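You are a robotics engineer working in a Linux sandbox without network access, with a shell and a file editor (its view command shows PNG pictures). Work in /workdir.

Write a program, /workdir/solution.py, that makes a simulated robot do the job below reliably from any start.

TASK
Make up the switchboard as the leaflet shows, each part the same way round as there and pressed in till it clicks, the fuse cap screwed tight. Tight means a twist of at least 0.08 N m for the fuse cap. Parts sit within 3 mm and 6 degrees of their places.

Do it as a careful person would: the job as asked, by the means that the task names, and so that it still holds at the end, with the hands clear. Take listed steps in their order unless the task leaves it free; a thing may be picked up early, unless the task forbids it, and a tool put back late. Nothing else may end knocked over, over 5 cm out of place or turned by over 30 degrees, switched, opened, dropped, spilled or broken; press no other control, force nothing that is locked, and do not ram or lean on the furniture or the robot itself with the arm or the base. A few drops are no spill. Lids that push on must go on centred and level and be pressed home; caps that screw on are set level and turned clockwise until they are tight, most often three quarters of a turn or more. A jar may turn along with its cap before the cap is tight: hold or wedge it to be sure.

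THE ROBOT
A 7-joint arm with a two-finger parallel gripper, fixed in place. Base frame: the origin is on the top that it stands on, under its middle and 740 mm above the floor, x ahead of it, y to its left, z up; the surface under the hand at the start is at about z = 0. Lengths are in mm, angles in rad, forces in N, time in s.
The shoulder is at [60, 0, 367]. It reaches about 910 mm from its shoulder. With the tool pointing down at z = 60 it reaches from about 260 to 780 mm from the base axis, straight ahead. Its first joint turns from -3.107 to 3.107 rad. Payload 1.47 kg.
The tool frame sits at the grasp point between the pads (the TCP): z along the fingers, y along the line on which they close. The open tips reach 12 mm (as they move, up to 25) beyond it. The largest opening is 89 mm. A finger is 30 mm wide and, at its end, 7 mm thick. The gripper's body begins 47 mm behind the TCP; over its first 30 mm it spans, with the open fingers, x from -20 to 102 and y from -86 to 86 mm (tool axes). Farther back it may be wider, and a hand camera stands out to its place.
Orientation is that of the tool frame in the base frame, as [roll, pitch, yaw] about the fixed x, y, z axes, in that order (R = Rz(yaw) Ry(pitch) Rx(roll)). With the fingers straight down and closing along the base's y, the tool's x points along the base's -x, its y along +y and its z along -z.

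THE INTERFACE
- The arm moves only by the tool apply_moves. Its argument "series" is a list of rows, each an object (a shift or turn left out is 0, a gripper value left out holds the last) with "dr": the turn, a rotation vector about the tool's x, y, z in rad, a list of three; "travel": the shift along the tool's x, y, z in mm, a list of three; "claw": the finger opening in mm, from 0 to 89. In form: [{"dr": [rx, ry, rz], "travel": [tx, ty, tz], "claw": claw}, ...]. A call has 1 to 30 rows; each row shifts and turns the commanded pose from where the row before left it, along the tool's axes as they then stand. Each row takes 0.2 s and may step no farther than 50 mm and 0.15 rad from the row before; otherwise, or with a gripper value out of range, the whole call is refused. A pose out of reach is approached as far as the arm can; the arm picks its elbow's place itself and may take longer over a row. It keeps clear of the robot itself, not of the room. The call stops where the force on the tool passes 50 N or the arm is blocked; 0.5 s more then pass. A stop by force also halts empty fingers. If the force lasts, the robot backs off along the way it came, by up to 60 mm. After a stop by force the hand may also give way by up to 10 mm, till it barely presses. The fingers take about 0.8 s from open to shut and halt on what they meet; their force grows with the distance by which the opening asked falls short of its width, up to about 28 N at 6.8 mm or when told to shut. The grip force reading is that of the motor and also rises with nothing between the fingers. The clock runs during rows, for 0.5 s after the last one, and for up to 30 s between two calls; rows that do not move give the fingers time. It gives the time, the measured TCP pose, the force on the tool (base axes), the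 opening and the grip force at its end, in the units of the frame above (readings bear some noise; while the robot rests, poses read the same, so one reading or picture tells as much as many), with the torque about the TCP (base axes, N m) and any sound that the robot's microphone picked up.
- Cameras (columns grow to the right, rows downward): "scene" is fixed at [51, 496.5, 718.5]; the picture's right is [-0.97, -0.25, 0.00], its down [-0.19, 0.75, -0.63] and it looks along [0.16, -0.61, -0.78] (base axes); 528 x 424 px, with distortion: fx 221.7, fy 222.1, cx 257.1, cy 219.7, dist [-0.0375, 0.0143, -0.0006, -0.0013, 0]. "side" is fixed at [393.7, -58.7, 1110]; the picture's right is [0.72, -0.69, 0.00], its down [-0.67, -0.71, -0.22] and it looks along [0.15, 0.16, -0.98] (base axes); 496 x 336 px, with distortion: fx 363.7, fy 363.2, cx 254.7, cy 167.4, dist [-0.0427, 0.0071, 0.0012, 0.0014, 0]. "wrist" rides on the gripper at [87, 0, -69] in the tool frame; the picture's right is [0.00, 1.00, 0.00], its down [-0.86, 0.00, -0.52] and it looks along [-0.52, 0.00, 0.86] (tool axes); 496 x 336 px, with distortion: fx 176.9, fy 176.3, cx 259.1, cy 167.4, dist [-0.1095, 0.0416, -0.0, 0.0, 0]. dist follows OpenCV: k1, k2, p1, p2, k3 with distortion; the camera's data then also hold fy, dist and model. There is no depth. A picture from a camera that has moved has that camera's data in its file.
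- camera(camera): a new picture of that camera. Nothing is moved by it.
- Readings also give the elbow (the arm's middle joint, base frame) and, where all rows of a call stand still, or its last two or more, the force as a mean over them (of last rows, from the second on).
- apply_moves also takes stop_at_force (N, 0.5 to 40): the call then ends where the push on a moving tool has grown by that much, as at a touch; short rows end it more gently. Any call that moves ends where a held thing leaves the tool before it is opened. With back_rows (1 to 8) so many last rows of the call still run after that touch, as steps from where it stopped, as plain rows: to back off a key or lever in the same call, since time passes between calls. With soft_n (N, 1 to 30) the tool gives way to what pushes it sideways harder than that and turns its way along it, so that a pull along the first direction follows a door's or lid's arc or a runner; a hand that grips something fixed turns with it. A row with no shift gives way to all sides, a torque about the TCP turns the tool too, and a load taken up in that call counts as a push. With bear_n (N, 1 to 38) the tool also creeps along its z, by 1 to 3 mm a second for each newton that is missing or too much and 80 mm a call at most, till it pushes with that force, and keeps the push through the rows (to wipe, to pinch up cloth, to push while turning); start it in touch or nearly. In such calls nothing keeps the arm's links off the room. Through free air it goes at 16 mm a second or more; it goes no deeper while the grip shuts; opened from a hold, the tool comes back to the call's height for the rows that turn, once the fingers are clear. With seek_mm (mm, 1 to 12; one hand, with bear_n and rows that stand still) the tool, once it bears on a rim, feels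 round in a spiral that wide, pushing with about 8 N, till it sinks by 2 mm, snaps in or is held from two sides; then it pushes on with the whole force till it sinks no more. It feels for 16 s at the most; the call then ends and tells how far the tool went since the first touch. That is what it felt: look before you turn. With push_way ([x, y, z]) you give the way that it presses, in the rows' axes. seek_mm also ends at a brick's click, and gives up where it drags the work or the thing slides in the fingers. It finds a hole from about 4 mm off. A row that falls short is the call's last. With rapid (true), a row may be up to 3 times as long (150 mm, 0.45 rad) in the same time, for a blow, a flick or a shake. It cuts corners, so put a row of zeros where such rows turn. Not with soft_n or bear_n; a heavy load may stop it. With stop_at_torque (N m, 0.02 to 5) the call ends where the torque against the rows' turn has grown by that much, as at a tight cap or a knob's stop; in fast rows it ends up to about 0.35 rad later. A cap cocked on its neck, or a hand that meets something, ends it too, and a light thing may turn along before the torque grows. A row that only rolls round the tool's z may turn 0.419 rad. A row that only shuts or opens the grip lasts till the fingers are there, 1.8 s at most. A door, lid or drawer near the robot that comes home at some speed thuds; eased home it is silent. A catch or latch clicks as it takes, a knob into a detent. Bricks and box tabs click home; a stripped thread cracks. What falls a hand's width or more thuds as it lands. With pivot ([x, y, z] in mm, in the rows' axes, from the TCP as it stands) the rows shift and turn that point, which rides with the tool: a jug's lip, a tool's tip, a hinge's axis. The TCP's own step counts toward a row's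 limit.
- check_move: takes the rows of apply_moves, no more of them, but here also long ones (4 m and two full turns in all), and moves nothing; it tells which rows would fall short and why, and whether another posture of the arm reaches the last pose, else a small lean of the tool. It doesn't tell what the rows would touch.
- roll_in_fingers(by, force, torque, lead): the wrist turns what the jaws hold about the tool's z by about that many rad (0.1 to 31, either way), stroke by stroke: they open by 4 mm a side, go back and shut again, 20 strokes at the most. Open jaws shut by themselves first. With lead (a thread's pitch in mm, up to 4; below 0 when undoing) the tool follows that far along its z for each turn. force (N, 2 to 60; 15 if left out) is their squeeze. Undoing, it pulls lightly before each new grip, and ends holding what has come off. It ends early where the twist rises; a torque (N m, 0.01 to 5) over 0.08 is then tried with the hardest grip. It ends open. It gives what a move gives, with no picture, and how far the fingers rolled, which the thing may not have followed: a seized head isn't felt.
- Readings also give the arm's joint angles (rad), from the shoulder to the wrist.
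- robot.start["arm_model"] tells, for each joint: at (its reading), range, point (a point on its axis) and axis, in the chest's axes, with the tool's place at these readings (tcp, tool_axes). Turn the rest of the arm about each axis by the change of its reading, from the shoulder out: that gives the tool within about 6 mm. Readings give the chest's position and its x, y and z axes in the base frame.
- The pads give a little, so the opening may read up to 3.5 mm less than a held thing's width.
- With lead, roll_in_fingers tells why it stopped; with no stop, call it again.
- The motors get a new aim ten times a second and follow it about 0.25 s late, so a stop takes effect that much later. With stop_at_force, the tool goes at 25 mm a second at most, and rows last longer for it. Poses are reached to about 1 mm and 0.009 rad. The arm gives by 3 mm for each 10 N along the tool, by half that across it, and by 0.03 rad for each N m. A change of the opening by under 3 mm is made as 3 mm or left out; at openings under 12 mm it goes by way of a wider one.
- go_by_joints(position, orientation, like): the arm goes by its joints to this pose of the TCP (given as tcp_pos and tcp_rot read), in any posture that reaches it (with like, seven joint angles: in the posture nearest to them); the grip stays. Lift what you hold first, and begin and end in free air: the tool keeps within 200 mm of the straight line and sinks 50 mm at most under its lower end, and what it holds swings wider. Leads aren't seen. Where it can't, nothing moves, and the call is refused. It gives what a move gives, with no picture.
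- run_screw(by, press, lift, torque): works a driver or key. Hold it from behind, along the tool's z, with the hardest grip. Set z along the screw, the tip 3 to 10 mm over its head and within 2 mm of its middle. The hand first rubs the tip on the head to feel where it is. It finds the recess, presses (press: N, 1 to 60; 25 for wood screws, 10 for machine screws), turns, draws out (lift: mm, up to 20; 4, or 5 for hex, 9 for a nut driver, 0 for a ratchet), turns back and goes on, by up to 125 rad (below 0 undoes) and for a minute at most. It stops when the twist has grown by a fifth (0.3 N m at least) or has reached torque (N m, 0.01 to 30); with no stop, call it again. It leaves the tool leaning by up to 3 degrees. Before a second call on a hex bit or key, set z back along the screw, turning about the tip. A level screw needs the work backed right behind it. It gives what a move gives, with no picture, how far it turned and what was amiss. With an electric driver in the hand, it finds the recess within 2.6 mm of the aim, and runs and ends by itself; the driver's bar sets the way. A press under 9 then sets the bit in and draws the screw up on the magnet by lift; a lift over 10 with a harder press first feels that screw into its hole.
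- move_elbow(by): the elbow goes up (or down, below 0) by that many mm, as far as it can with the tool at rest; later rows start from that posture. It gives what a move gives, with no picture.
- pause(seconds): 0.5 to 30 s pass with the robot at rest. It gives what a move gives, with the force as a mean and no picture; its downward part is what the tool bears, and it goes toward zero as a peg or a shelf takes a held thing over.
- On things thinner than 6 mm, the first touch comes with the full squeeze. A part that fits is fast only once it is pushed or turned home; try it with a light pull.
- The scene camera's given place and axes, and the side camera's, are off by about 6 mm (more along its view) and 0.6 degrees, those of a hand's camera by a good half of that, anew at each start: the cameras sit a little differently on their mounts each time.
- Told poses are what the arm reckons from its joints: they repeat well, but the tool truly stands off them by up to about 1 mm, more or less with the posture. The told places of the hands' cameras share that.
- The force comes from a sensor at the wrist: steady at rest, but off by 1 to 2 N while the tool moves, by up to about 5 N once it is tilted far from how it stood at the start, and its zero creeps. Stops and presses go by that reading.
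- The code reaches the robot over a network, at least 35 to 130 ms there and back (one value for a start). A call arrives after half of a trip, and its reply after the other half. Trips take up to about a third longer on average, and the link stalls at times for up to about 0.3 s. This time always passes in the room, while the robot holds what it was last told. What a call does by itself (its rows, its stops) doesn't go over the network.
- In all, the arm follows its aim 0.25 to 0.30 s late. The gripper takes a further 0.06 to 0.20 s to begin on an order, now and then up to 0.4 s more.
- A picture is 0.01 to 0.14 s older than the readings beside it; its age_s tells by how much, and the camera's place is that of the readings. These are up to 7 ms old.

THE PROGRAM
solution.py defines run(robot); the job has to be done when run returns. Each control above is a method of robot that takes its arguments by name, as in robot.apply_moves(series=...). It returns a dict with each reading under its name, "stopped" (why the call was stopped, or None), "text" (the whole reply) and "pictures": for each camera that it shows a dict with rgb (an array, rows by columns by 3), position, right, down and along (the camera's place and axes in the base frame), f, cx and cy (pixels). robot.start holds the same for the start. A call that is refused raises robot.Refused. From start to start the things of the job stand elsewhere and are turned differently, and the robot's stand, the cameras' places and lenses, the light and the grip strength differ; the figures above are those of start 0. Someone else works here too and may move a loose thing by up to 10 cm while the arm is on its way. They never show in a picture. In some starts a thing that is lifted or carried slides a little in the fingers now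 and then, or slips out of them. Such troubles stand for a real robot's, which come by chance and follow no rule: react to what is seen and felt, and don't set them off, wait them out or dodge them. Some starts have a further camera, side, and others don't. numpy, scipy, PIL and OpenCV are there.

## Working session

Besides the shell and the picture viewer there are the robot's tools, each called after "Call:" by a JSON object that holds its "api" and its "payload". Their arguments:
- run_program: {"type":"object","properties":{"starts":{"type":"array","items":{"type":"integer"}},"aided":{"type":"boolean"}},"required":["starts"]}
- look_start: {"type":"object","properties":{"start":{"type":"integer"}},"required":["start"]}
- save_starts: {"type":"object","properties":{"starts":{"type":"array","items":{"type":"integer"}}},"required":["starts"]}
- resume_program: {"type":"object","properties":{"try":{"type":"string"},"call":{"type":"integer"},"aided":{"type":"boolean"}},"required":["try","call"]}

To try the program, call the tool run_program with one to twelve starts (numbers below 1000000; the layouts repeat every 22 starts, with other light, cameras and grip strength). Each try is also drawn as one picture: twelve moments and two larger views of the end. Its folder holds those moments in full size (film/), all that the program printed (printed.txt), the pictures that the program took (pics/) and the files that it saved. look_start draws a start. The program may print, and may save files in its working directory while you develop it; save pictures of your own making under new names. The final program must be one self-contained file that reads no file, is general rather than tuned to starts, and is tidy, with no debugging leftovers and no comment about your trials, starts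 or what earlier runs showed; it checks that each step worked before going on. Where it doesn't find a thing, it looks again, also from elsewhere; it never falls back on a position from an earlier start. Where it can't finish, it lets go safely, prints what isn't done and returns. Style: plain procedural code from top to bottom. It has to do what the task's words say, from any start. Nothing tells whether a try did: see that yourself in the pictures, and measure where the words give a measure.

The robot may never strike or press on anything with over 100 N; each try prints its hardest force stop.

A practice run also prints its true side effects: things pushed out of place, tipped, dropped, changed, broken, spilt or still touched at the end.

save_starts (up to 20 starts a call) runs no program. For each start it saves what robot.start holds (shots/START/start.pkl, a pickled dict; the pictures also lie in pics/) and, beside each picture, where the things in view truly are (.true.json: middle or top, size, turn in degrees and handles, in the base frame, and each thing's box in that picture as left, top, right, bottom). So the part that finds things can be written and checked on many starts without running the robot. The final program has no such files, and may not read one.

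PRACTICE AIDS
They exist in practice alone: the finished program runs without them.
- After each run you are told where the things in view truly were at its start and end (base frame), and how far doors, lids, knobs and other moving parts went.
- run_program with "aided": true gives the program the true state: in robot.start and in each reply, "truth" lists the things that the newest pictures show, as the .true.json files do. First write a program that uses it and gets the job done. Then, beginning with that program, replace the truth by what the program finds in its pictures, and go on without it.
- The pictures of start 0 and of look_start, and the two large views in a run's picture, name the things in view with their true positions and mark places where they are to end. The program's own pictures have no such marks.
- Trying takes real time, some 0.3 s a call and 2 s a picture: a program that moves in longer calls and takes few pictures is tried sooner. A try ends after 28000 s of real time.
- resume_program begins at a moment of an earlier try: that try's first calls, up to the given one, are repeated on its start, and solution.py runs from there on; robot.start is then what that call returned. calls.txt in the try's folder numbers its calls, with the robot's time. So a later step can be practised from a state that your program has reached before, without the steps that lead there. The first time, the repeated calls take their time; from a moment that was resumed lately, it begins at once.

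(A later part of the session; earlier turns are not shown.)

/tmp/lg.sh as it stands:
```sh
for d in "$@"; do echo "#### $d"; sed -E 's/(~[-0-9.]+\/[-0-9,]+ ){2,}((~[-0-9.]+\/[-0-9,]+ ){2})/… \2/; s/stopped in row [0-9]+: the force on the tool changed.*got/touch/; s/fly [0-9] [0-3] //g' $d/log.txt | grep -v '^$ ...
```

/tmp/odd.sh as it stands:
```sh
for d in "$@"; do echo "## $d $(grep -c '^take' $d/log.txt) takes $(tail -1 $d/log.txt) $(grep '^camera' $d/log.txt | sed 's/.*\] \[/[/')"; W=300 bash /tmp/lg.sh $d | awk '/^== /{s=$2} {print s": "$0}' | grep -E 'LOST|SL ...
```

Call:
{"api": "run_program", "payload": {"starts": [24,26,29,32,34,35,36,37,38,39,41,42], "aided": true}}

```text
start 24: the program ran to its end; ended at 1158 s after 770 calls; force stops 0; side effects: none; picture: runs/022_start24/film.png
truly, at the start (base frame, mm): neutral bar middle [573.0, 47.0, 21.0], turned 18.0 degrees; earth bar middle [639.0, -109.0, 21.0], turned -84.0 degrees; grey grid middle [407.0, 146.0, 26.0], turned -45.0 degrees; indicator lamp middle [310.0, 71.0, 29.0], turned -45.0 degrees; fuse holder middle [618.0, -238.0, 30.0], turned -45.0 degrees; light switch middle [385.0, -4.0, 30.0], turned -45.0 degrees; light switch middle [232.0, 160.0, 30.0], turned -1.0 degrees; light switch middle [655.0, -275.0, 30.0], turned -45.0 degrees; bell push middle [693.0, -313.0, 30.0], turned -45.0 degrees; fan regulator middle [390.0, -223.0, 20.0], turned 69.0 degrees; socket module middle [326.0, -56.0, 28.0], turned -45.0 degrees; socket module middle [607.0, -476.0, 16.0], turned 51.0 degrees; charger module middle [459.0, -312.0, 16.0], turned -163.0 degrees; power switch middle [550.0, -17.0, 30.0], turned 27.0 degrees; power switch middle [756.0, -398.0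, 30.0], turned 22.0 degrees; gold face plate middle [768.0, -215.0, 28.0], turned -45.0 degrees
truly, at the end (base frame, mm): neutral bar middle [463.0, -90.0, 25.0], turned 135.0 degrees; earth bar middle [533.0, -160.0, 25.0], turned -45.0 degrees; grey grid middle [498.0, -125.0, 59.0], turned -45.0 degrees; indicator lamp middle [464.0, -42.0, 61.0], turned -46.0 degrees; fuse holder middle [481.0, -59.0, 61.0], turned -45.0 degrees; light switch middle [514.0, -92.0, 61.0], turned -45.0 degrees; light switch middle [531.0, -109.0, 62.0], turned -45.0 degrees; light switch middle [498.0, -76.0, 61.0], turned -45.0 degrees; bell push middle [547.0, -126.0, 61.0], turned -45.0 degrees; fan regulator middle [572.0, -151.0, 63.0], turned -45.0 degrees; socket module middle [424.0, -99.0, 59.0], turned -45.0 degrees; socket module middle [474.0, -149.0, 59.0], turned -45.0 degrees; charger module middle [524.0, -199.0, 59.0], turned 135.0 degrees; power switch middle [449.0, -124.0, 62.0], turned -44.0 degrees; power switch middle [499.0, -174.0, 61.0], turned -45.0 degrees; gold face plate middle [498.0, -125.0, 69.0], turned -45.0 degrees
fitted 19

start 26: the program ran to its end; ended at 1059 s after 755 calls; force stops 0; side effects: none; picture: runs/022_start26/film.png
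truly, at the start (base frame, mm): neutral bar middle [566.0, 19.0, 21.0], turned 162.0 degrees; earth bar middle [639.0, -82.0, 21.0], turned -45.0 degrees; grey grid middle [407.0, 146.0, 26.0], turned -45.0 degrees; indicator lamp middle [310.0, 71.0, 29.0], turned -45.0 degrees; fuse holder middle [665.0, -40.0, 30.0], turned -103.0 degrees; light switch middle [385.0, -4.0, 30.0], turned -45.0 degrees; light switch middle [272.0, 108.0, 30.0], turned -45.0 degrees; light switch middle [641.0, -256.0, 30.0], turned 19.0 degrees; bell push middle [693.0, -313.0, 30.0], turned -45.0 degrees; fan regulator middle [272.0, -1.0, 32.0], turned -45.0 degrees; socket module middle [326.0, -56.0, 28.0], turned -45.0 degrees; socket module middle [536.0, -387.0, 16.0], turned 58.0 degrees; charger module middle [566.0, -296.0, 28.0], turned -45.0 degrees; power switch middle [347.0, 33.0, 30.0], turned -45.0 degrees; power switch middle [731.0, -366.0, 30.0], turned 43.0 degrees; gold face plate middle [768.0, -215.0, 28.0], turned -45.0 degrees
truly, at the end (base frame, mm): neutral bar middle [463.0, -90.0, 25.0], turned 135.0 degrees; earth bar middle [534.0, -161.0, 25.0], turned -46.0 degrees; grey grid middle [498.0, -125.0, 59.0], turned -45.0 degrees; indicator lamp middle [465.0, -43.0, 61.0], turned -45.0 degrees; fuse holder middle [481.0, -60.0, 61.0], turned -45.0 degrees; light switch middle [514.0, -93.0, 62.0], turned -45.0 degrees; light switch middle [531.0, -109.0, 62.0], turned -45.0 degrees; light switch middle [498.0, -76.0, 62.0], turned -45.0 degrees; bell push middle [548.0, -126.0, 62.0], turned -45.0 degrees; fan regulator middle [572.0, -151.0, 63.0], turned -45.0 degrees; socket module middle [424.0, -99.0, 59.0], turned -45.0 degrees; socket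 module middle [474.0, -149.0, 59.0], turned -45.0 degrees; charger module middle [524.0, -199.0, 59.0], turned -45.0 degrees; power switch middle [449.0, -124.0, 62.0], turned -45.0 degrees; power switch middle [499.0, -174.0, 62.0], turned -45.0 degrees; gold face plate middle [498.0, -125.0, 69.0], turned -45.0 degrees
fitted 19

start 29: the program ran to its end; ended at 1383 s after 917 calls; force stops 0; side effects: none; picture: runs/022_start29/film.png
truly, at the start (base frame, mm): neutral bar middle [698.0, -52.0, 21.0], turned 140.0 degrees; earth bar middle [556.0, 42.0, 21.0], turned 141.0 degrees; grey grid middle [407.0, 146.0, 26.0], turned -45.0 degrees; indicator lamp middle [310.0, 71.0, 29.0], turned -45.0 degrees; fuse holder middle [607.0, -252.0, 30.0], turned 55.0 degrees; light switch middle [385.0, -4.0, 30.0], turned -45.0 degrees; light switch middle [272.0, 108.0, 30.0], turned -45.0 degrees; light switch middle [655.0, -275.0, 30.0], turned -45.0 degrees; bell push middle [693.0, -313.0, 30.0], turned -45.0 degrees; fan regulator middle [272.0, -1.0, 32.0], turned -45.0 degrees; socket module middle [354.0, -206.0, 16.0], turned 41.0 degrees; socket module middle [621.0, -351.0, 28.0], turned -45.0 degrees; charger module middle [402.0, -271.0, 16.0], turned -117.0 degrees; power switch middle [347.0, 33.0, 30.0], turned -45.0 degrees; power switch middle [759.0, -378.0, 30.0], turned -14.0 degrees; gold face plate middle [768.0, -215.0, 28.0], turned -45.0 degrees
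truly, at the end (base frame, mm): neutral bar middle [463.0, -90.0, 25.0], turned 135.0 degrees; earth bar middle [533.0, -160.0, 25.0], turned 134.0 degrees; grey grid middle [498.0, -125.0, 59.0], turned -45.0 degrees; indicator lamp middle [465.0, -42.0, 60.0], turned -46.0 degrees; fuse holder middle [481.0, -59.0, 61.0], turned -45.0 degrees; light switch middle [514.0, -92.0, 61.0], turned -45.0 degrees; light switch middle [531.0, -109.0, 61.0], turned -45.0 degrees; light switch middle [498.0, -76.0, 61.0], turned -44.0 degrees; bell push middle [547.0, -126.0, 62.0], turned -45.0 degrees; fan regulator middle [572.0, -151.0, 63.0], turned -45.0 degrees; socket module middle [474.0, -149.0, 59.0], turned -45.0 degrees; socket module middle [424.0, -99.0, 59.0], turned -45.0 degrees; charger module middle [524.0, -199.0, 59.0], turned -45.0 degrees; power switch middle [450.0, -124.0, 61.0], turned -45.0 degrees; power switch middle [499.0, -174.0, 62.0], turned -45.0 degrees; gold face plate middle [498.0, -125.0, 69.0], turned -45.0 degrees
fitted 19

start 32: the program ran to its end; ended at 2131 s after 1152 calls; force stops 2, the hardest at 50 N; side effects: none; picture: runs/022_start32/film.png
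truly, at the start (base frame, mm): neutral bar middle [492.0, 55.0, 21.0], turned 146.0 degrees; earth bar middle [581.0, 3.0, 21.0], turned -23.0 degrees; grey grid middle [337.0, 216.0, 26.0], turned -45.0 degrees; indicator lamp middle [239.0, 141.0, 29.0], turned -45.0 degrees; fuse holder middle [547.0, -167.0, 30.0], turned -45.0 degrees; light switch middle [314.0, 66.0, 30.0], turned -45.0 degrees; light switch middle [202.0, 179.0, 30.0], turned -45.0 degrees; light switch middle [600.0, 47.0, 30.0], turned -137.0 degrees; bell push middle [585.0, -225.0, 30.0], turned -153.0 degrees; fan regulator middle [318.0, -136.0, 26.0], turned 142.0 degrees; socket module middle [255.0, 15.0, 28.0], turned -45.0 degrees; socket module middle [653.0, -401.0, 24.0], turned 100.0 degrees; charger module middle [488.0, -211.0, 28.0], turned -116.0 degrees; power switch middle [276.0, 104.0, 30.0], turned -45.0 degrees; power switch middle [663.0, -313.0, 30.0], turned 88.0 degrees; gold face plate middle [697.0, -144.0, 28.0], turned -45.0 degrees
truly, at the end (base frame, mm): cartridge fuse middle [532.0, 52.0, 28.0], turned -30.0 degrees; neutral bar middle [392.0, -18.0, 25.0], turned 135.0 degrees; earth bar middle [462.0, -89.0, 25.0], turned -45.0 degrees; grey grid middle [427.0, -54.0, 59.0], turned -45.0 degrees; indicator lamp middle [393.0, 29.0, 61.0], turned -45.0 degrees; fuse holder middle [409.0, 12.0, 61.0], turned -45.0 degrees; light switch middle [426.0, -5.0, 61.0], turned -45.0 degrees; light switch middle [460.0, -38.0, 62.0], turned -45.0 degrees; light switch middle [443.0, -21.0, 61.0], turned -45.0 degrees; bell push middle [476.0, -54.0, 61.0], turned -45.0 degrees; fan regulator middle [501.0, -80.0, 63.0], turned -45.0 degrees; socket module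 middle [353.0, -28.0, 59.0], turned -45.0 degrees; socket module middle [403.0, -78.0, 59.0], turned -45.0 degrees; charger module middle [488.0, -211.0, 28.0], turned -116.0 degrees; power switch middle [277.0, 104.0, 30.0], turned -45.0 degrees; power switch middle [664.0, -313.0, 30.0], turned 88.0 degrees
Stopped: the socket was not found. Not fitted: socket, charger, power switch, power switch, face plate, fuse, knob, fuse cap.
fitted 11

start 34: the program ran to its end; ended at 925 s after 667 calls; force stops 0; side effects: none; picture: runs/022_start34/film.png
truly, at the start (base frame, mm): cartridge fuse middle [360.0, -414.0, 28.0], turned 180.0 degrees; neutral bar middle [403.0, -418.0, 21.0], turned 107.0 degrees; earth bar middle [150.0, -260.0, 21.0], turned 67.0 degrees; grey grid middle [615.0, -391.0, 26.0], turned 180.0 degrees; indicator lamp middle [631.0, -269.0, 29.0], turned 180.0 degrees; fuse holder middle [195.0, -269.0, 30.0], turned 180.0 degrees; light switch middle [525.0, -269.0, 30.0], turned 180.0 degrees; light switch middle [684.0, -269.0, 30.0], turned 180.0 degrees; light switch middle [283.0, -434.0, 30.0], turned 107.0 degrees; bell push middle [-18.0, -250.0, 30.0], turned 159.0 degrees; fan regulator middle [607.0, -191.0, 32.0], turned 180.0 degrees; socket module middle [396.0, -120.0, 16.0], turned -120.0 degrees; socket module middle [60.0, -196.0, 28.0], turned -67.0 degrees; charger module middle [296.0, -105.0, 16.0], turned -162.0 degrees; power switch middle [578.0, -269.0, 30.0], turned 180.0 degrees; power switch middle [71.0, -258.0, 30.0], turned -109.0 degrees
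truly, at the end (base frame, mm): neutral bar middle [411.0, -265.0, 25.0], turned 0.0 degrees; earth bar middle [311.0, -265.0, 25.0], turned 180.0 degrees; grey grid middle [361.0, -265.0, 59.0], turned 180.0 degrees; indicator lamp middle [443.0, -299.0, 60.0], turned 180.0 degrees; fuse holder middle [420.0, -299.0, 61.0], turned 180.0 degrees; light switch middle [373.0, -299.0, 62.0], turned -180.0 degrees; light switch middle [396.0, -299.0, 61.0], turned 180.0 degrees; light switch middle [349.0, -299.0, 62.0], turned -180.0 degrees; bell push middle [326.0, -299.0, 61.0], turned 180.0 degrees; fan regulator middle [290.0, -299.0, 63.0], turned 180.0 degrees; socket module middle [431.0, -231.0, 59.0], turned -180.0 degrees; socket module middle [361.0, -231.0, 59.0], turned 180.0 degrees; charger module middle [290.0, -231.0, 59.0], turned 180.0 degrees; power switch middle [396.0, -231.0, 62.0], turned 180.0 degrees; power switch middle [326.0, -231.0, 61.0], turned 180.0 degrees; gold face plate middle [361.0, -265.0, 69.0], turned -180.0 degrees
Stopped: it found no way there; nothing moved. Not fitted: fuse cap.
fitted 18

start 35: the program ran to its end; ended at 1190 s after 798 calls; force stops 0; side effects: none; picture: runs/022_start35/film.png
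truly, at the start (base frame, mm): neutral bar middle [566.0, 60.0, 21.0], turned -39.0 degrees; earth bar middle [605.0, -56.0, 21.0], turned 138.0 degrees; grey grid middle [407.0, 146.0, 26.0], turned -45.0 degrees; indicator lamp middle [310.0, 71.0, 29.0], turned -45.0 degrees; fuse holder middle [674.0, -57.0, 30.0], turned 130.0 degrees; light switch middle [385.0, -4.0, 30.0], turned -45.0 degrees; light switch middle [211.0, 207.0, 11.0], turned -27.0 degrees; light switch middle [655.0, -275.0, 30.0], turned -45.0 degrees; bell push middle [693.0, -313.0, 30.0], turned -45.0 degrees; fan regulator middle [406.0, -194.0, 32.0], turned -47.0 degrees; socket module middle [326.0, -56.0, 28.0], turned -45.0 degrees; socket module middle [563.0, -348.0, 28.0], turned -138.0 degrees; charger module middle [476.0, -312.0, 16.0], turned -142.0 degrees; power switch middle [347.0, 33.0, 30.0], turned -45.0 degrees; power switch middle [730.0, -350.0, 30.0], turned -45.0 degrees; gold face plate middle [768.0, -215.0, 28.0], turned -45.0 degrees
truly, at the end (base frame, mm): earth bar middle [534.0, -161.0, 25.0], turned 135.0 degrees; grey grid middle [498.0, -125.0, 59.0], turned -45.0 degrees; indicator lamp middle [464.0, -43.0, 60.0], turned -45.0 degrees; fuse holder middle [481.0, -60.0, 62.0], turned 135.0 degrees; light switch middle [514.0, -93.0, 61.0], turned -45.0 degrees; light switch middle [531.0, -109.0, 61.0], turned -45.0 degrees; light switch middle [497.0, -76.0, 61.0], turned -46.0 degrees; bell push middle [548.0, -126.0, 61.0], turned -45.0 degrees; fan regulator middle [572.0, -151.0, 63.0], turned -45.0 degrees; socket module middle [424.0, -99.0, 59.0], turned -45.0 degrees; socket module middle [474.0, -149.0, 59.0], turned -45.0 degrees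; charger module middle [524.0, -199.0, 59.0], turned 135.0 degrees; power switch middle [450.0, -124.0, 61.0], turned -45.0 degrees; power switch middle [499.0, -174.0, 61.0], turned -45.0 degrees; gold face plate middle [498.0, -125.0, 69.0], turned -45.0 degrees; fuse cap middle [481.0, -60.0, 85.0], turned 145.0 degrees
fitted 19

start 36: the program ran to its end; ended at 29 s after 16 calls; force stops 0; side effects: none; picture: runs/022_start36/film.png
truly, at the start (base frame, mm): neutral bar middle [514.0, 32.0, 21.0], turned 124.0 degrees; earth bar middle [609.0, -74.0, 21.0], turned -45.0 degrees; grey grid middle [407.0, 146.0, 26.0], turned -45.0 degrees; indicator lamp middle [310.0, 71.0, 29.0], turned -45.0 degrees; fuse holder middle [618.0, -238.0, 30.0], turned -45.0 degrees; light switch middle [385.0, -4.0, 30.0], turned -45.0 degrees; light switch middle [272.0, 108.0, 30.0], turned -45.0 degrees; light switch middle [655.0, -275.0, 30.0], turned -45.0 degrees; bell push middle [693.0, -313.0, 30.0], turned -45.0 degrees; fan regulator middle [272.0, -1.0, 32.0], turned -45.0 degrees; socket module middle [326.0, -56.0, 28.0], turned -45.0 degrees; socket module middle [572.0, -357.0, 28.0], turned 14.0 degrees; charger module middle [430.0, -266.0, 16.0], turned 172.0 degrees; power switch middle [347.0, 33.0, 30.0], turned -45.0 degrees; power switch middle [743.0, -371.0, 30.0], turned 90.0 degrees; gold face plate middle [768.0, -215.0, 28.0], turned -45.0 degrees
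truly, at the end (base frame, mm): neutral bar middle [514.0, 32.0, 21.0], turned 124.0 degrees; earth bar middle [609.0, -74.0, 21.0], turned -45.0 degrees; grey grid middle [407.0, 146.0, 26.0], turned -45.0 degrees; indicator lamp middle [310.0, 71.0, 29.0], turned -45.0 degrees; fuse holder middle [618.0, -238.0, 30.0], turned -45.0 degrees; light switch middle [385.0, -4.0, 30.0], turned -45.0 degrees; light switch middle [272.0, 108.0, 30.0], turned -45.0 degrees; light switch middle [655.0, -275.0, 30.0], turned -45.0 degrees; bell push middle [693.0, -313.0, 30.0], turned -45.0 degrees; fan regulator middle [272.0, -1.0, 32.0], turned -45.0 degrees; socket module middle [326.0, -56.0, 28.0], turned -45.0 degrees; socket module middle [572.0, -357.0, 28.0], turned 14.0 degrees; charger module middle [430.0, -266.0, 16.0], turned 172.0 degrees; power switch middle [347.0, 33.0, 30.0], turned -45.0 degrees; power switch middle [743.0, -371.0, 30.0], turned 90.0 degrees; gold face plate middle [768.0, -215.0, 28.0], turned -45.0 degrees
Stopped: the kit was not found. Not fitted: neutral bar, earth bar, grid, lamp, fuse holder, light switch, light switch, light switch, bell push, fan regulator, socket, socket, charger, power switch, power switch, face plate, fuse, knob, fuse cap.
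fitted 0

start 37: the program ran to its end; ended at 1019 s after 705 calls; force stops 0; side effects: none; picture: runs/022_start37/film.png
truly, at the start (base frame, mm): neutral bar middle [522.0, 18.0, 21.0], turned 171.0 degrees; earth bar middle [645.0, -10.0, 21.0], turned -53.0 degrees; grey grid middle [407.0, 146.0, 26.0], turned -45.0 degrees; indicator lamp middle [310.0, 71.0, 29.0], turned -45.0 degrees; fuse holder middle [604.0, -242.0, 30.0], turned -14.0 degrees; light switch middle [385.0, -4.0, 30.0], turned -45.0 degrees; light switch middle [272.0, 108.0, 30.0], turned -45.0 degrees; light switch middle [655.0, -275.0, 30.0], turned -45.0 degrees; bell push middle [693.0, -313.0, 30.0], turned -45.0 degrees; fan regulator middle [272.0, -1.0, 32.0], turned -45.0 degrees; socket module middle [326.0, -56.0, 28.0], turned -45.0 degrees; socket module middle [631.0, -462.0, 16.0], turned -120.0 degrees; charger module middle [512.0, -380.0, 16.0], turned -171.0 degrees; power switch middle [347.0, 33.0, 30.0], turned -45.0 degrees; power switch middle [730.0, -350.0, 30.0], turned -45.0 degrees; gold face plate middle [768.0, -215.0, 28.0], turned -45.0 degrees
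truly, at the end (base frame, mm): neutral bar middle [463.0, -89.0, 25.0], turned 135.0 degrees; earth bar middle [533.0, -160.0, 25.0], turned -45.0 degrees; grey grid middle [498.0, -125.0, 59.0], turned -45.0 degrees; indicator lamp middle [465.0, -42.0, 61.0], turned -45.0 degrees; fuse holder middle [481.0, -59.0, 62.0], turned -45.0 degrees; light switch middle [515.0, -92.0, 61.0], turned -45.0 degrees; light switch middle [531.0, -109.0, 61.0], turned -46.0 degrees; light switch middle [498.0, -76.0, 61.0], turned -46.0 degrees; bell push middle [547.0, -126.0, 61.0], turned -46.0 degrees; fan regulator middle [572.0, -151.0, 63.0], turned -45.0 degrees; socket module middle [425.0, -99.0, 59.0], turned -46.0 degrees; socket module middle [474.0, -149.0, 59.0], turned -45.0 degrees; charger module middle [524.0, -199.0, 59.0], turned 134.0 degrees; power switch middle [449.0, -124.0, 61.0], turned -45.0 degrees; power switch middle [499.0, -174.0, 62.0], turned -45.0 degrees; gold face plate middle [498.0, -125.0, 69.0], turned -45.0 degrees
fitted 19

start 38: the program ran to its end; ended at 1178 s after 798 calls; force stops 0; side effects: none; picture: runs/022_start38/film.png
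truly, at the start (base frame, mm): neutral bar middle [566.0, -29.0, 21.0], turned -22.0 degrees; earth bar middle [639.0, -82.0, 21.0], turned -45.0 degrees; grey grid middle [407.0, 146.0, 26.0], turned -45.0 degrees; indicator lamp middle [310.0, 71.0, 29.0], turned -45.0 degrees; fuse holder middle [618.0, -238.0, 30.0], turned -45.0 degrees; light switch middle [385.0, -4.0, 30.0], turned -45.0 degrees; light switch middle [272.0, 108.0, 30.0], turned -45.0 degrees; light switch middle [662.0, -42.0, 30.0], turned 124.0 degrees; bell push middle [693.0, -313.0, 30.0], turned -45.0 degrees; fan regulator middle [272.0, -1.0, 32.0], turned -45.0 degrees; socket module middle [423.0, -211.0, 28.0], turned 47.0 degrees; socket module middle [607.0, -467.0, 16.0], turned 85.0 degrees; charger module middle [519.0, -351.0, 16.0], turned -140.0 degrees; power switch middle [536.0, 40.0, 30.0], turned -117.0 degrees; power switch middle [738.0, -374.0, 30.0], turned 80.0 degrees; gold face plate middle [768.0, -215.0, 28.0], turned -45.0 degrees
truly, at the end (base frame, mm): neutral bar middle [463.0, -89.0, 25.0], turned -45.0 degrees; earth bar middle [534.0, -159.0, 25.0], turned -45.0 degrees; grey grid middle [498.0, -124.0, 59.0], turned -45.0 degrees; indicator lamp middle [464.0, -42.0, 61.0], turned -45.0 degrees; fuse holder middle [481.0, -59.0, 61.0], turned -45.0 degrees; light switch middle [498.0, -75.0, 61.0], turned -45.0 degrees; light switch middle [531.0, -108.0, 62.0], turned -45.0 degrees; light switch middle [514.0, -91.0, 61.0], turned -45.0 degrees; bell push middle [547.0, -125.0, 61.0], turned -45.0 degrees; fan regulator middle [572.0, -150.0, 63.0], turned -45.0 degrees; socket module middle [424.0, -98.0, 59.0], turned -45.0 degrees; socket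 module middle [474.0, -148.0, 59.0], turned -44.0 degrees; charger module middle [524.0, -198.0, 59.0], turned 135.0 degrees; power switch middle [450.0, -123.0, 61.0], turned -45.0 degrees; power switch middle [499.0, -173.0, 61.0], turned -44.0 degrees; gold face plate middle [498.0, -124.0, 69.0], turned -45.0 degrees
fitted 19

start 39: the program ran to its end; ended at 771 s after 250 calls; force stops 0; side effects: none; picture: runs/022_start39/film.png
truly, at the start (base frame, mm): neutral bar middle [583.0, 20.0, 21.0], turned -97.0 degrees; earth bar middle [527.0, 45.0, 21.0], turned 42.0 degrees; grey grid middle [407.0, 146.0, 26.0], turned -45.0 degrees; indicator lamp middle [310.0, 71.0, 29.0], turned -45.0 degrees; fuse holder middle [618.0, -238.0, 30.0], turned -45.0 degrees; light switch middle [385.0, -4.0, 30.0], turned -45.0 degrees; light switch middle [272.0, 108.0, 30.0], turned -45.0 degrees; light switch middle [655.0, -275.0, 30.0], turned -45.0 degrees; bell push middle [750.0, -402.0, 30.0], turned -139.0 degrees; fan regulator middle [272.0, -1.0, 32.0], turned -45.0 degrees; socket module middle [326.0, -56.0, 28.0], turned -45.0 degrees; socket module middle [621.0, -351.0, 28.0], turned -45.0 degrees; charger module middle [530.0, -372.0, 16.0], turned -153.0 degrees; power switch middle [347.0, 33.0, 30.0], turned -45.0 degrees; power switch middle [730.0, -350.0, 30.0], turned -45.0 degrees; gold face plate middle [768.0, -215.0, 28.0], turned -45.0 degrees
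truly, at the end (base frame, mm): cartridge fuse middle [604.0, -18.0, 28.0], turned -45.0 degrees; neutral bar middle [462.0, -90.0, 25.0], turned 135.0 degrees; earth bar middle [533.0, -161.0, 25.0], turned -45.0 degrees; grey grid middle [497.0, 65.0, 41.0], turned -37.0 degrees; indicator lamp middle [310.0, 71.0, 29.0], turned -45.0 degrees; fuse holder middle [618.0, -238.0, 30.0], turned -45.0 degrees; light switch middle [385.0, -4.0, 30.0], turned -45.0 degrees; light switch middle [272.0, 108.0, 30.0], turned -45.0 degrees; light switch middle [656.0, -275.0, 30.0], turned -45.0 degrees; bell push middle [750.0, -402.0, 30.0], turned -139.0 degrees; fan regulator middle [272.0, -1.0, 32.0], turned -45.0 degrees; socket module middle [326.0, -56.0, 28.0], turned -45.0 degrees; socket module middle [621.0, -351.0, 28.0], turned -45.0 degrees; charger module middle [530.0, -372.0, 16.0], turned -153.0 degrees; power switch middle [347.0, 33.0, 30.0], turned -45.0 degrees; power switch middle [731.0, -350.0, 30.0], turned -45.0 degrees
Stopped: it found no way there; nothing moved. Not fitted: grid, lamp, fuse holder, light switch, light switch, light switch, bell push, fan regulator, socket, socket, charger, power switch, power switch, face plate, fuse, knob, fuse cap.
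fitted 2

start 41: the program ran to its end; ended at 1025 s after 728 calls; force stops 0; side effects: none; picture: runs/022_start41/film.png
truly, at the start (base frame, mm): neutral bar middle [571.0, 14.0, 21.0], turned -117.0 degrees; earth bar middle [649.0, -115.0, 21.0], turned 174.0 degrees; grey grid middle [407.0, 146.0, 26.0], turned -45.0 degrees; indicator lamp middle [310.0, 71.0, 29.0], turned -45.0 degrees; fuse holder middle [602.0, -234.0, 30.0], turned -102.0 degrees; light switch middle [385.0, -4.0, 30.0], turned -45.0 degrees; light switch middle [272.0, 108.0, 30.0], turned -45.0 degrees; light switch middle [655.0, -275.0, 30.0], turned -45.0 degrees; bell push middle [759.0, -395.0, 30.0], turned 87.0 degrees; fan regulator middle [272.0, -1.0, 32.0], turned -45.0 degrees; socket module middle [400.0, -264.0, 16.0], turned -139.0 degrees; socket module middle [593.0, -422.0, 16.0], turned -130.0 degrees; charger module middle [504.0, -370.0, 16.0], turned 142.0 degrees; power switch middle [347.0, 33.0, 30.0], turned -45.0 degrees; power switch middle [716.0, -330.0, 30.0], turned -130.0 degrees; gold face plate middle [768.0, -215.0, 28.0], turned -45.0 degrees
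truly, at the end (base frame, mm): neutral bar middle [463.0, -89.0, 25.0], turned -45.0 degrees; earth bar middle [534.0, -159.0, 25.0], turned 135.0 degrees; grey grid middle [498.0, -124.0, 59.0], turned -45.0 degrees; indicator lamp middle [464.0, -42.0, 61.0], turned -45.0 degrees; fuse holder middle [481.0, -58.0, 61.0], turned -45.0 degrees; light switch middle [514.0, -91.0, 62.0], turned -45.0 degrees; light switch middle [531.0, -108.0, 61.0], turned -45.0 degrees; light switch middle [498.0, -75.0, 61.0], turned -45.0 degrees; bell push middle [548.0, -125.0, 61.0], turned -45.0 degrees; fan regulator middle [572.0, -150.0, 63.0], turned -45.0 degrees; socket module middle [474.0, -148.0, 59.0], turned -45.0 degrees; socket module middle [424.0, -98.0, 59.0], turned -45.0 degrees; charger module middle [524.0, -198.0, 59.0], turned 135.0 degrees; power switch middle [450.0, -123.0, 61.0], turned -45.0 degrees; power switch middle [500.0, -173.0, 61.0], turned -45.0 degrees; gold face plate middle [498.0, -124.0, 69.0], turned -45.0 degrees
fitted 19

start 42: the program ran to its end; ended at 1063 s after 744 calls; force stops 0; side effects: none; picture: runs/022_start42/film.png
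truly, at the start (base frame, mm): neutral bar middle [451.0, 78.0, 21.0], turned 133.0 degrees; earth bar middle [516.0, 103.0, 21.0], turned 8.0 degrees; grey grid middle [337.0, 216.0, 26.0], turned -45.0 degrees; indicator lamp middle [239.0, 141.0, 29.0], turned -45.0 degrees; fuse holder middle [547.0, -167.0, 30.0], turned -45.0 degrees; light switch middle [307.0, 47.0, 30.0], turned -157.0 degrees; light switch middle [195.0, 211.0, 30.0], turned 31.0 degrees; light switch middle [585.0, -204.0, 30.0], turned -45.0 degrees; bell push middle [672.0, -322.0, 30.0], turned 134.0 degrees; fan regulator middle [201.0, 69.0, 32.0], turned -45.0 degrees; socket module middle [255.0, 15.0, 28.0], turned -45.0 degrees; socket module middle [543.0, -367.0, 21.0], turned 151.0 degrees; charger module middle [356.0, -215.0, 16.0], turned 33.0 degrees; power switch middle [276.0, 104.0, 30.0], turned -45.0 degrees; power switch middle [660.0, -279.0, 30.0], turned -45.0 degrees; gold face plate middle [697.0, -144.0, 28.0], turned -45.0 degrees
truly, at the end (base frame, mm): neutral bar middle [393.0, -18.0, 25.0], turned 134.0 degrees; earth bar middle [463.0, -89.0, 25.0], turned -45.0 degrees; grey grid middle [428.0, -54.0, 59.0], turned -45.0 degrees; indicator lamp middle [394.0, 29.0, 61.0], turned -45.0 degrees; fuse holder middle [410.0, 12.0, 61.0], turned -45.0 degrees; light switch middle [461.0, -38.0, 61.0], turned -45.0 degrees; light switch middle [444.0, -21.0, 61.0], turned -45.0 degrees; light switch middle [427.0, -5.0, 62.0], turned -45.0 degrees; bell push middle [477.0, -54.0, 61.0], turned -45.0 degrees; fan regulator middle [502.0, -80.0, 63.0], turned -45.0 degrees; socket module middle [354.0, -28.0, 59.0], turned -45.0 degrees; socket module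 middle [404.0, -78.0, 59.0], turned -45.0 degrees; charger module middle [454.0, -128.0, 59.0], turned -45.0 degrees; power switch middle [429.0, -102.0, 62.0], turned -45.0 degrees; power switch middle [379.0, -53.0, 61.0], turned -46.0 degrees; gold face plate middle [428.0, -54.0, 69.0], turned -45.0 degrees
Stopped: it found no way there; nothing moved. Not fitted: knob, fuse cap.
fitted 17
```

```bash
cd /workdir; bash /tmp/odd.sh runs/022_*
```

```text
## runs/022_start24 23 takes END t=1158 real 2596 [0.94 0.93 0.95] 19
0: #12 inspect neutral bar {}
0: hunt neutral bar
0: #16 inspect neutral bar {}
0: hunt neutral bar
1: #27 inspect earth bar {}
1: hunt earth bar
## runs/022_start26 25 takes END t=1058 real 2406 [0.94 1.03 1.13] 19
2: #21 grip 0.79 0.79 SLID [-0.9  0.2  3.4] [ 0. -4. -0.] floor -1.5 probe 1.7 True thumb 1.2 … ~3.7/-6,2,21 ~2.9/-7,2,23 click
3: #24 inspect lamp {}
3: hunt lamp
15: #77 grip 0.79 0.79 SLID [-0.3  1.   2.8] [-0. -2.  0.] floor 10.0 probe 10.2 False thumb 1.0 … ~3.5/-6,2,20 ~2.5/-7,2,23 click
18:     moved 4.0 7.2° t0
   width grasp True [0.4 0.2 0.1] 0.0 of 45.0
## runs/022_start29 29 takes END t=1383 real 2972 
: closer [139. -17.  19.]
7: [stop: the held thing left the tool; the commanded pose is now the measured one] [heard: thud] LOST light switch 0.0
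7: hunt light switch
7: #38 #39 #40 closer [-108.  115.   19.]
7: #41 #42 closer [-81. -43.  23.]
7: #43 #44 closer [83. 19. 25.]
7:     moved 8.1 8.2° t84 true light switch e[-3.1  0.3] yaw -179 tilt 85 foot 10
14: thumb lift 1.0
17: #120 grip -0.13 0.57 SLID [ 0.2  0.8 -3. ] [-2.  4.  0.] board 0.90 [0.9 0.3] -0.28 floor 0.0 probe 5.6 True seek 1.9 [ 0.6 -0.2] thumb 2.0 … ~4.3/-6,2,17 ~3.7/-6,2,19 click
18: #122 #123 inspect fuse cap {}
18: hunt fuse cap
18: #124 #125 #126 closer [ 212. -158.    7.]
18: #127 #128 closer [ 92. -35.  81.]
18: #129 #130 #131 #132 inspect fuse cap {}
18: hunt fuse cap
18: #133 #134 #135 closer [ 212. -159.    7.]
## runs/022_start32 19 takes END t=2131 real 3983 [1.07 1.   0.93] 19
2: #21 grip 0.71 0.71 SLID [-0.2  0.  -0.6] [-0.  1.  0.] floor -1.5 probe 2.3 True thumb 2.1 … ~4.7/-5,1,21 ~3.5/-7,1,22 click
3: #26 #27 inspect lamp {}
3: hunt lamp
11: thumb lift 1.6
11: thumb lift 1.5
11: #77 inspect socket {}
11: hunt socket
11: #78 #79 #80 closer [-56.  27.  83.]
11: #81 #82 closer [-57.  48.  81.]
11: #83 #84 closer [-187. -252.    7.]
11: closer [ 72. -48.  24.]
11: #85 #86 #87 #88 #89 #90 #91 #92 #93 #94 #95 closer [198. 317.   7.]
11: closer [205. 281.   7.]
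11: #96 closer [ 33. -42.  26.]
11: #97 #98 closer [ 71. -48.  24.]
11: fly 0 -35 #112 inspect socket {}
11: hunt socket
11: fly 1 -43 #113 #114 #115 #116 #117 #118 #119 #120 #121 #122 #123 #124 closer [208. 318.   7.]
11: closer [217. 272.   7.]
11: #125 closer [-604.  -63.    7.]
11: fly 2 -66 #126 #127 closer [223. 238.   7.]
11: fly 1 -20 [stop: the force on the tool passed its limit at 50 N (the readings are from after the stop); the commanded pose is n] #140 inspect socket {}
11: hunt socket
11: fly 0 -28 #141 #142 #143 closer [ 32. 180.  19.]
11: #144 #145 [stop: the force on the tool passed its limit at 50 N (the readings are from after the stop); the commanded pose is n] #146 #147 inspect socket {}
11: hunt socket
11: #148 #149 #150 gone knob
11: closer [ 90. 160.  19.]
11: #151 #152 closer [165. 177.  29.]
11: #153 #154 closer [ 21. 185.  19.]
11: #155 #156 #157 #158 inspect socket {}
11: hunt socket
11: #159 #160 #161 gone knob
11: closer [158.  22.  19.]
11: #162 #163 closer [316. 162.  19.]
11: #164 #165 closer [301.  18.  19.]
11: #166 #167 closer [262.  -1.  19.]
11: #168 #169 #170 #171 #172 #173 #174 #175 #176 #177 #178 #179 #180 inspect socket {}
11: hunt socket
11: #181 #182 #183 closer [-237.  305.    7.]
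11: #184 fly 2 -1 #185 closer [-171.  324.    7.]
11: #186 fly 0 -3 #187 closer [-259.  248.    7.]
11: fly 2 -7 #188 #189 closer [-185.  280.    7.]
11: #190 fly 0 -1 #191 #192 #193 #194 #195 #196 #197 #198 #199 #200 #201 #202 inspect socket {}
11: hunt socket
11: #203 #204 #205 closer [-236.  322.    7.]
11: #206 fly 2 -3 #207 closer [-172.  324.    7.]
11: #208 fly 0 -3 #209 closer [-255.  260.    7.]
11: fly 2 -7 #210 #211 closer [-193.  282.    7.]
11: #212 fly 2 -5 #213 #214 #215 #216 #217 #218 #219 #220 #221 #222 closer [161.  29.  19.]
11: #223 #224 closer [188. -30.  19.]
11: #225 #226 closer [316.  30.  19.]
11: #227 #228 closer [309. 168.  19.]
11: #229 #230 #231 #232 #233 #234 #235 #236 #237 #238 #239 closer [-235.  324.    7.]
11: fly 2 -8 #240 fly 2 -2 #241 closer [-250.  264.    7.]
11: fly 2 -3 #242 #243 closer [158.  26.  19.]
11: #244 #245 closer [187. -30.  19.]
11: #246 #247 #248 #249 #250 #251 #252 closer [286.  91.  19.]
11: #253 #254 closer [248.  -5.  19.]
11: #255 #256 closer [315.  27.  19.]
11: #257 #258 closer [282.  12.  19.]
   width grasp True [ 0.1  0.4 -0.1] 0.0 of 23.0
## runs/022_start34 21 takes END t=925 real 2088 
: closer [  70. -165.    7.]
0: #14 inspect neutral bar {}
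0: hunt neutral bar
12: #62 inspect charger {}
12: hunt charger
18: refused [-1.18  0.13 -0.02  2.62 -0.08  0.99 -1.35] [-1.03  0.18  0.    2.72 -0.05  0.88 -0.02] it found no way there; nothing moved
18: refused [-1.08  0.15 -0.03  2.67 -0.06  0.93 -0.69] [-1.03  0.18  0.    2.72 -0.05  0.88 -0.02] it found no way there; nothing moved
18: refused [-1.03  0.17 -0.04  2.7  -0.04  0.9  -0.36] [-1.03  0.18  0.    2.72 -0.05  0.88 -0.02] it found no way there; nothing moved
18: refused [-1.    0.18 -0.04  2.71 -0.04  0.89 -0.19] [-1.03  0.18  0.    2.72 -0.05  0.88 -0.02] it found no way there; nothing moved
   width grasp True [-0.4  0.1 -0.1] 0.0 of 45.0
## runs/022_start35 25 takes END t=1190 real 2710 [1.01 1.02 1.03] 19
7: [stop: the held thing left the tool; the commanded pose is now the measured one] LOST light switch 5.6
7: hunt light switch
15: #83 grip 0.70 0.70  [-0.2  0.9 -0.4] [0. 0. 0.] floor 8.0 probe 10.6 True seek 9.8 [-0.9  1.2] floor 8.0 probe 9.4 True thumb 1.1 … ~3.7/-5,2,20 ~2.6/-7,2,24 click
## runs/022_start36 0 takes END t=29 real 49 
## runs/022_start37 23 takes END t=1019 real 2562 [0.95 0.92 0.93] 19
## runs/022_start38 27 takes END t=1178 real 2426 [0.88 0.87 0.89] 19
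18: #100 inspect fuse cap {}
18: hunt fuse cap
## runs/022_start39 3 takes END t=771 real 1847 [0.93 0.91 0.9 ] 19
: #0 kit match 49.676723
2: [stop: the held thing left the tool; the commanded pose is now the measured one] LOST grid 0.0
2: hunt grid
2: #21 #22 #23 closer [-235.  130.   19.]
2: #24 #25 closer [-235.  177.   19.]
2: #26 #27 closer [-36. 148.  19.]
2: #28 #29 closer [-243.   59.   19.]
2: #30 #31 #32 #33 #34 #35 #36 #37 #38 #39 #40 closer [-130.  135.   19.]
2: #41 #42 closer [-48. 145.  19.]
2: #43 #44 closer [-229.  123.   19.]
2: #45 #46 closer [-184.  183.   19.]
2: #47 #48 #49 #50 #51 #52 #53 #54 #55 #56 #57 closer [-216.  123.   19.]
2: #58 #59 closer [-36. 153.  19.]
2: #60 #61 closer [-171.  130.   22.]
2: #62 #63 closer [-94. 142.  19.]
2: #64 #65 #66 refused [ 1.06 -0.2  -0.01  2.49 -0.01  0.85  0.01] [-1.16 -0.73  0.    2.86 -0.    1.21 -0.  ] it found no way there; nothing moved
2: refused [-0.05 -0.46 -0.01  2.68 -0.    1.03  0.  ] [-1.16 -0.73  0.    2.86 -0.    1.21 -0.  ] it found no way there; nothing moved
2: refused [-0.59 -0.59 -0.02  2.76 -0.01  1.12  0.01] [-1.16 -0.73  0.    2.86 -0.    1.21 -0.  ] it found no way there; nothing moved
2: refused [-0.86 -0.66 -0.03  2.81 -0.01  1.17  0.01] [-1.16 -0.73  0.    2.86 -0.    1.21 -0.  ] it found no way there; nothing moved
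## runs/022_start41 24 takes END t=1025 real 2134 [1.02 0.96 0.95] 19
## runs/022_start42 25 takes END t=1063 real 2165 
: closer [-322.  -76.   19.]
0: #19 inspect neutral bar {}
0: hunt neutral bar
17: refused [ 0.55 -0.16 -0.01  2.66  0.05  0.74  1.07] [1.05 0.09 0.   2.62 0.08 1.03 1.36] it found no way there; nothing moved
17: refused [ 0.66 -0.04  0.14  2.64  0.07  0.88  1.22] [1.05 0.09 0.   2.62 0.08 1.03 1.36] it found no way there; nothing moved
17: refused [0.72 0.02 0.2  2.64 0.07 0.95 1.29] [1.05 0.09 0.   2.62 0.08 1.03 1.36] it found no way there; nothing moved
17: refused [0.75 0.06 0.23 2.63 0.06 0.99 1.34] [1.05 0.09 0.   2.62 0.08 1.03 1.36] it found no way there; nothing moved
   width grasp True [-0.2  0.2  0.4] 0.0 of 12.0
```

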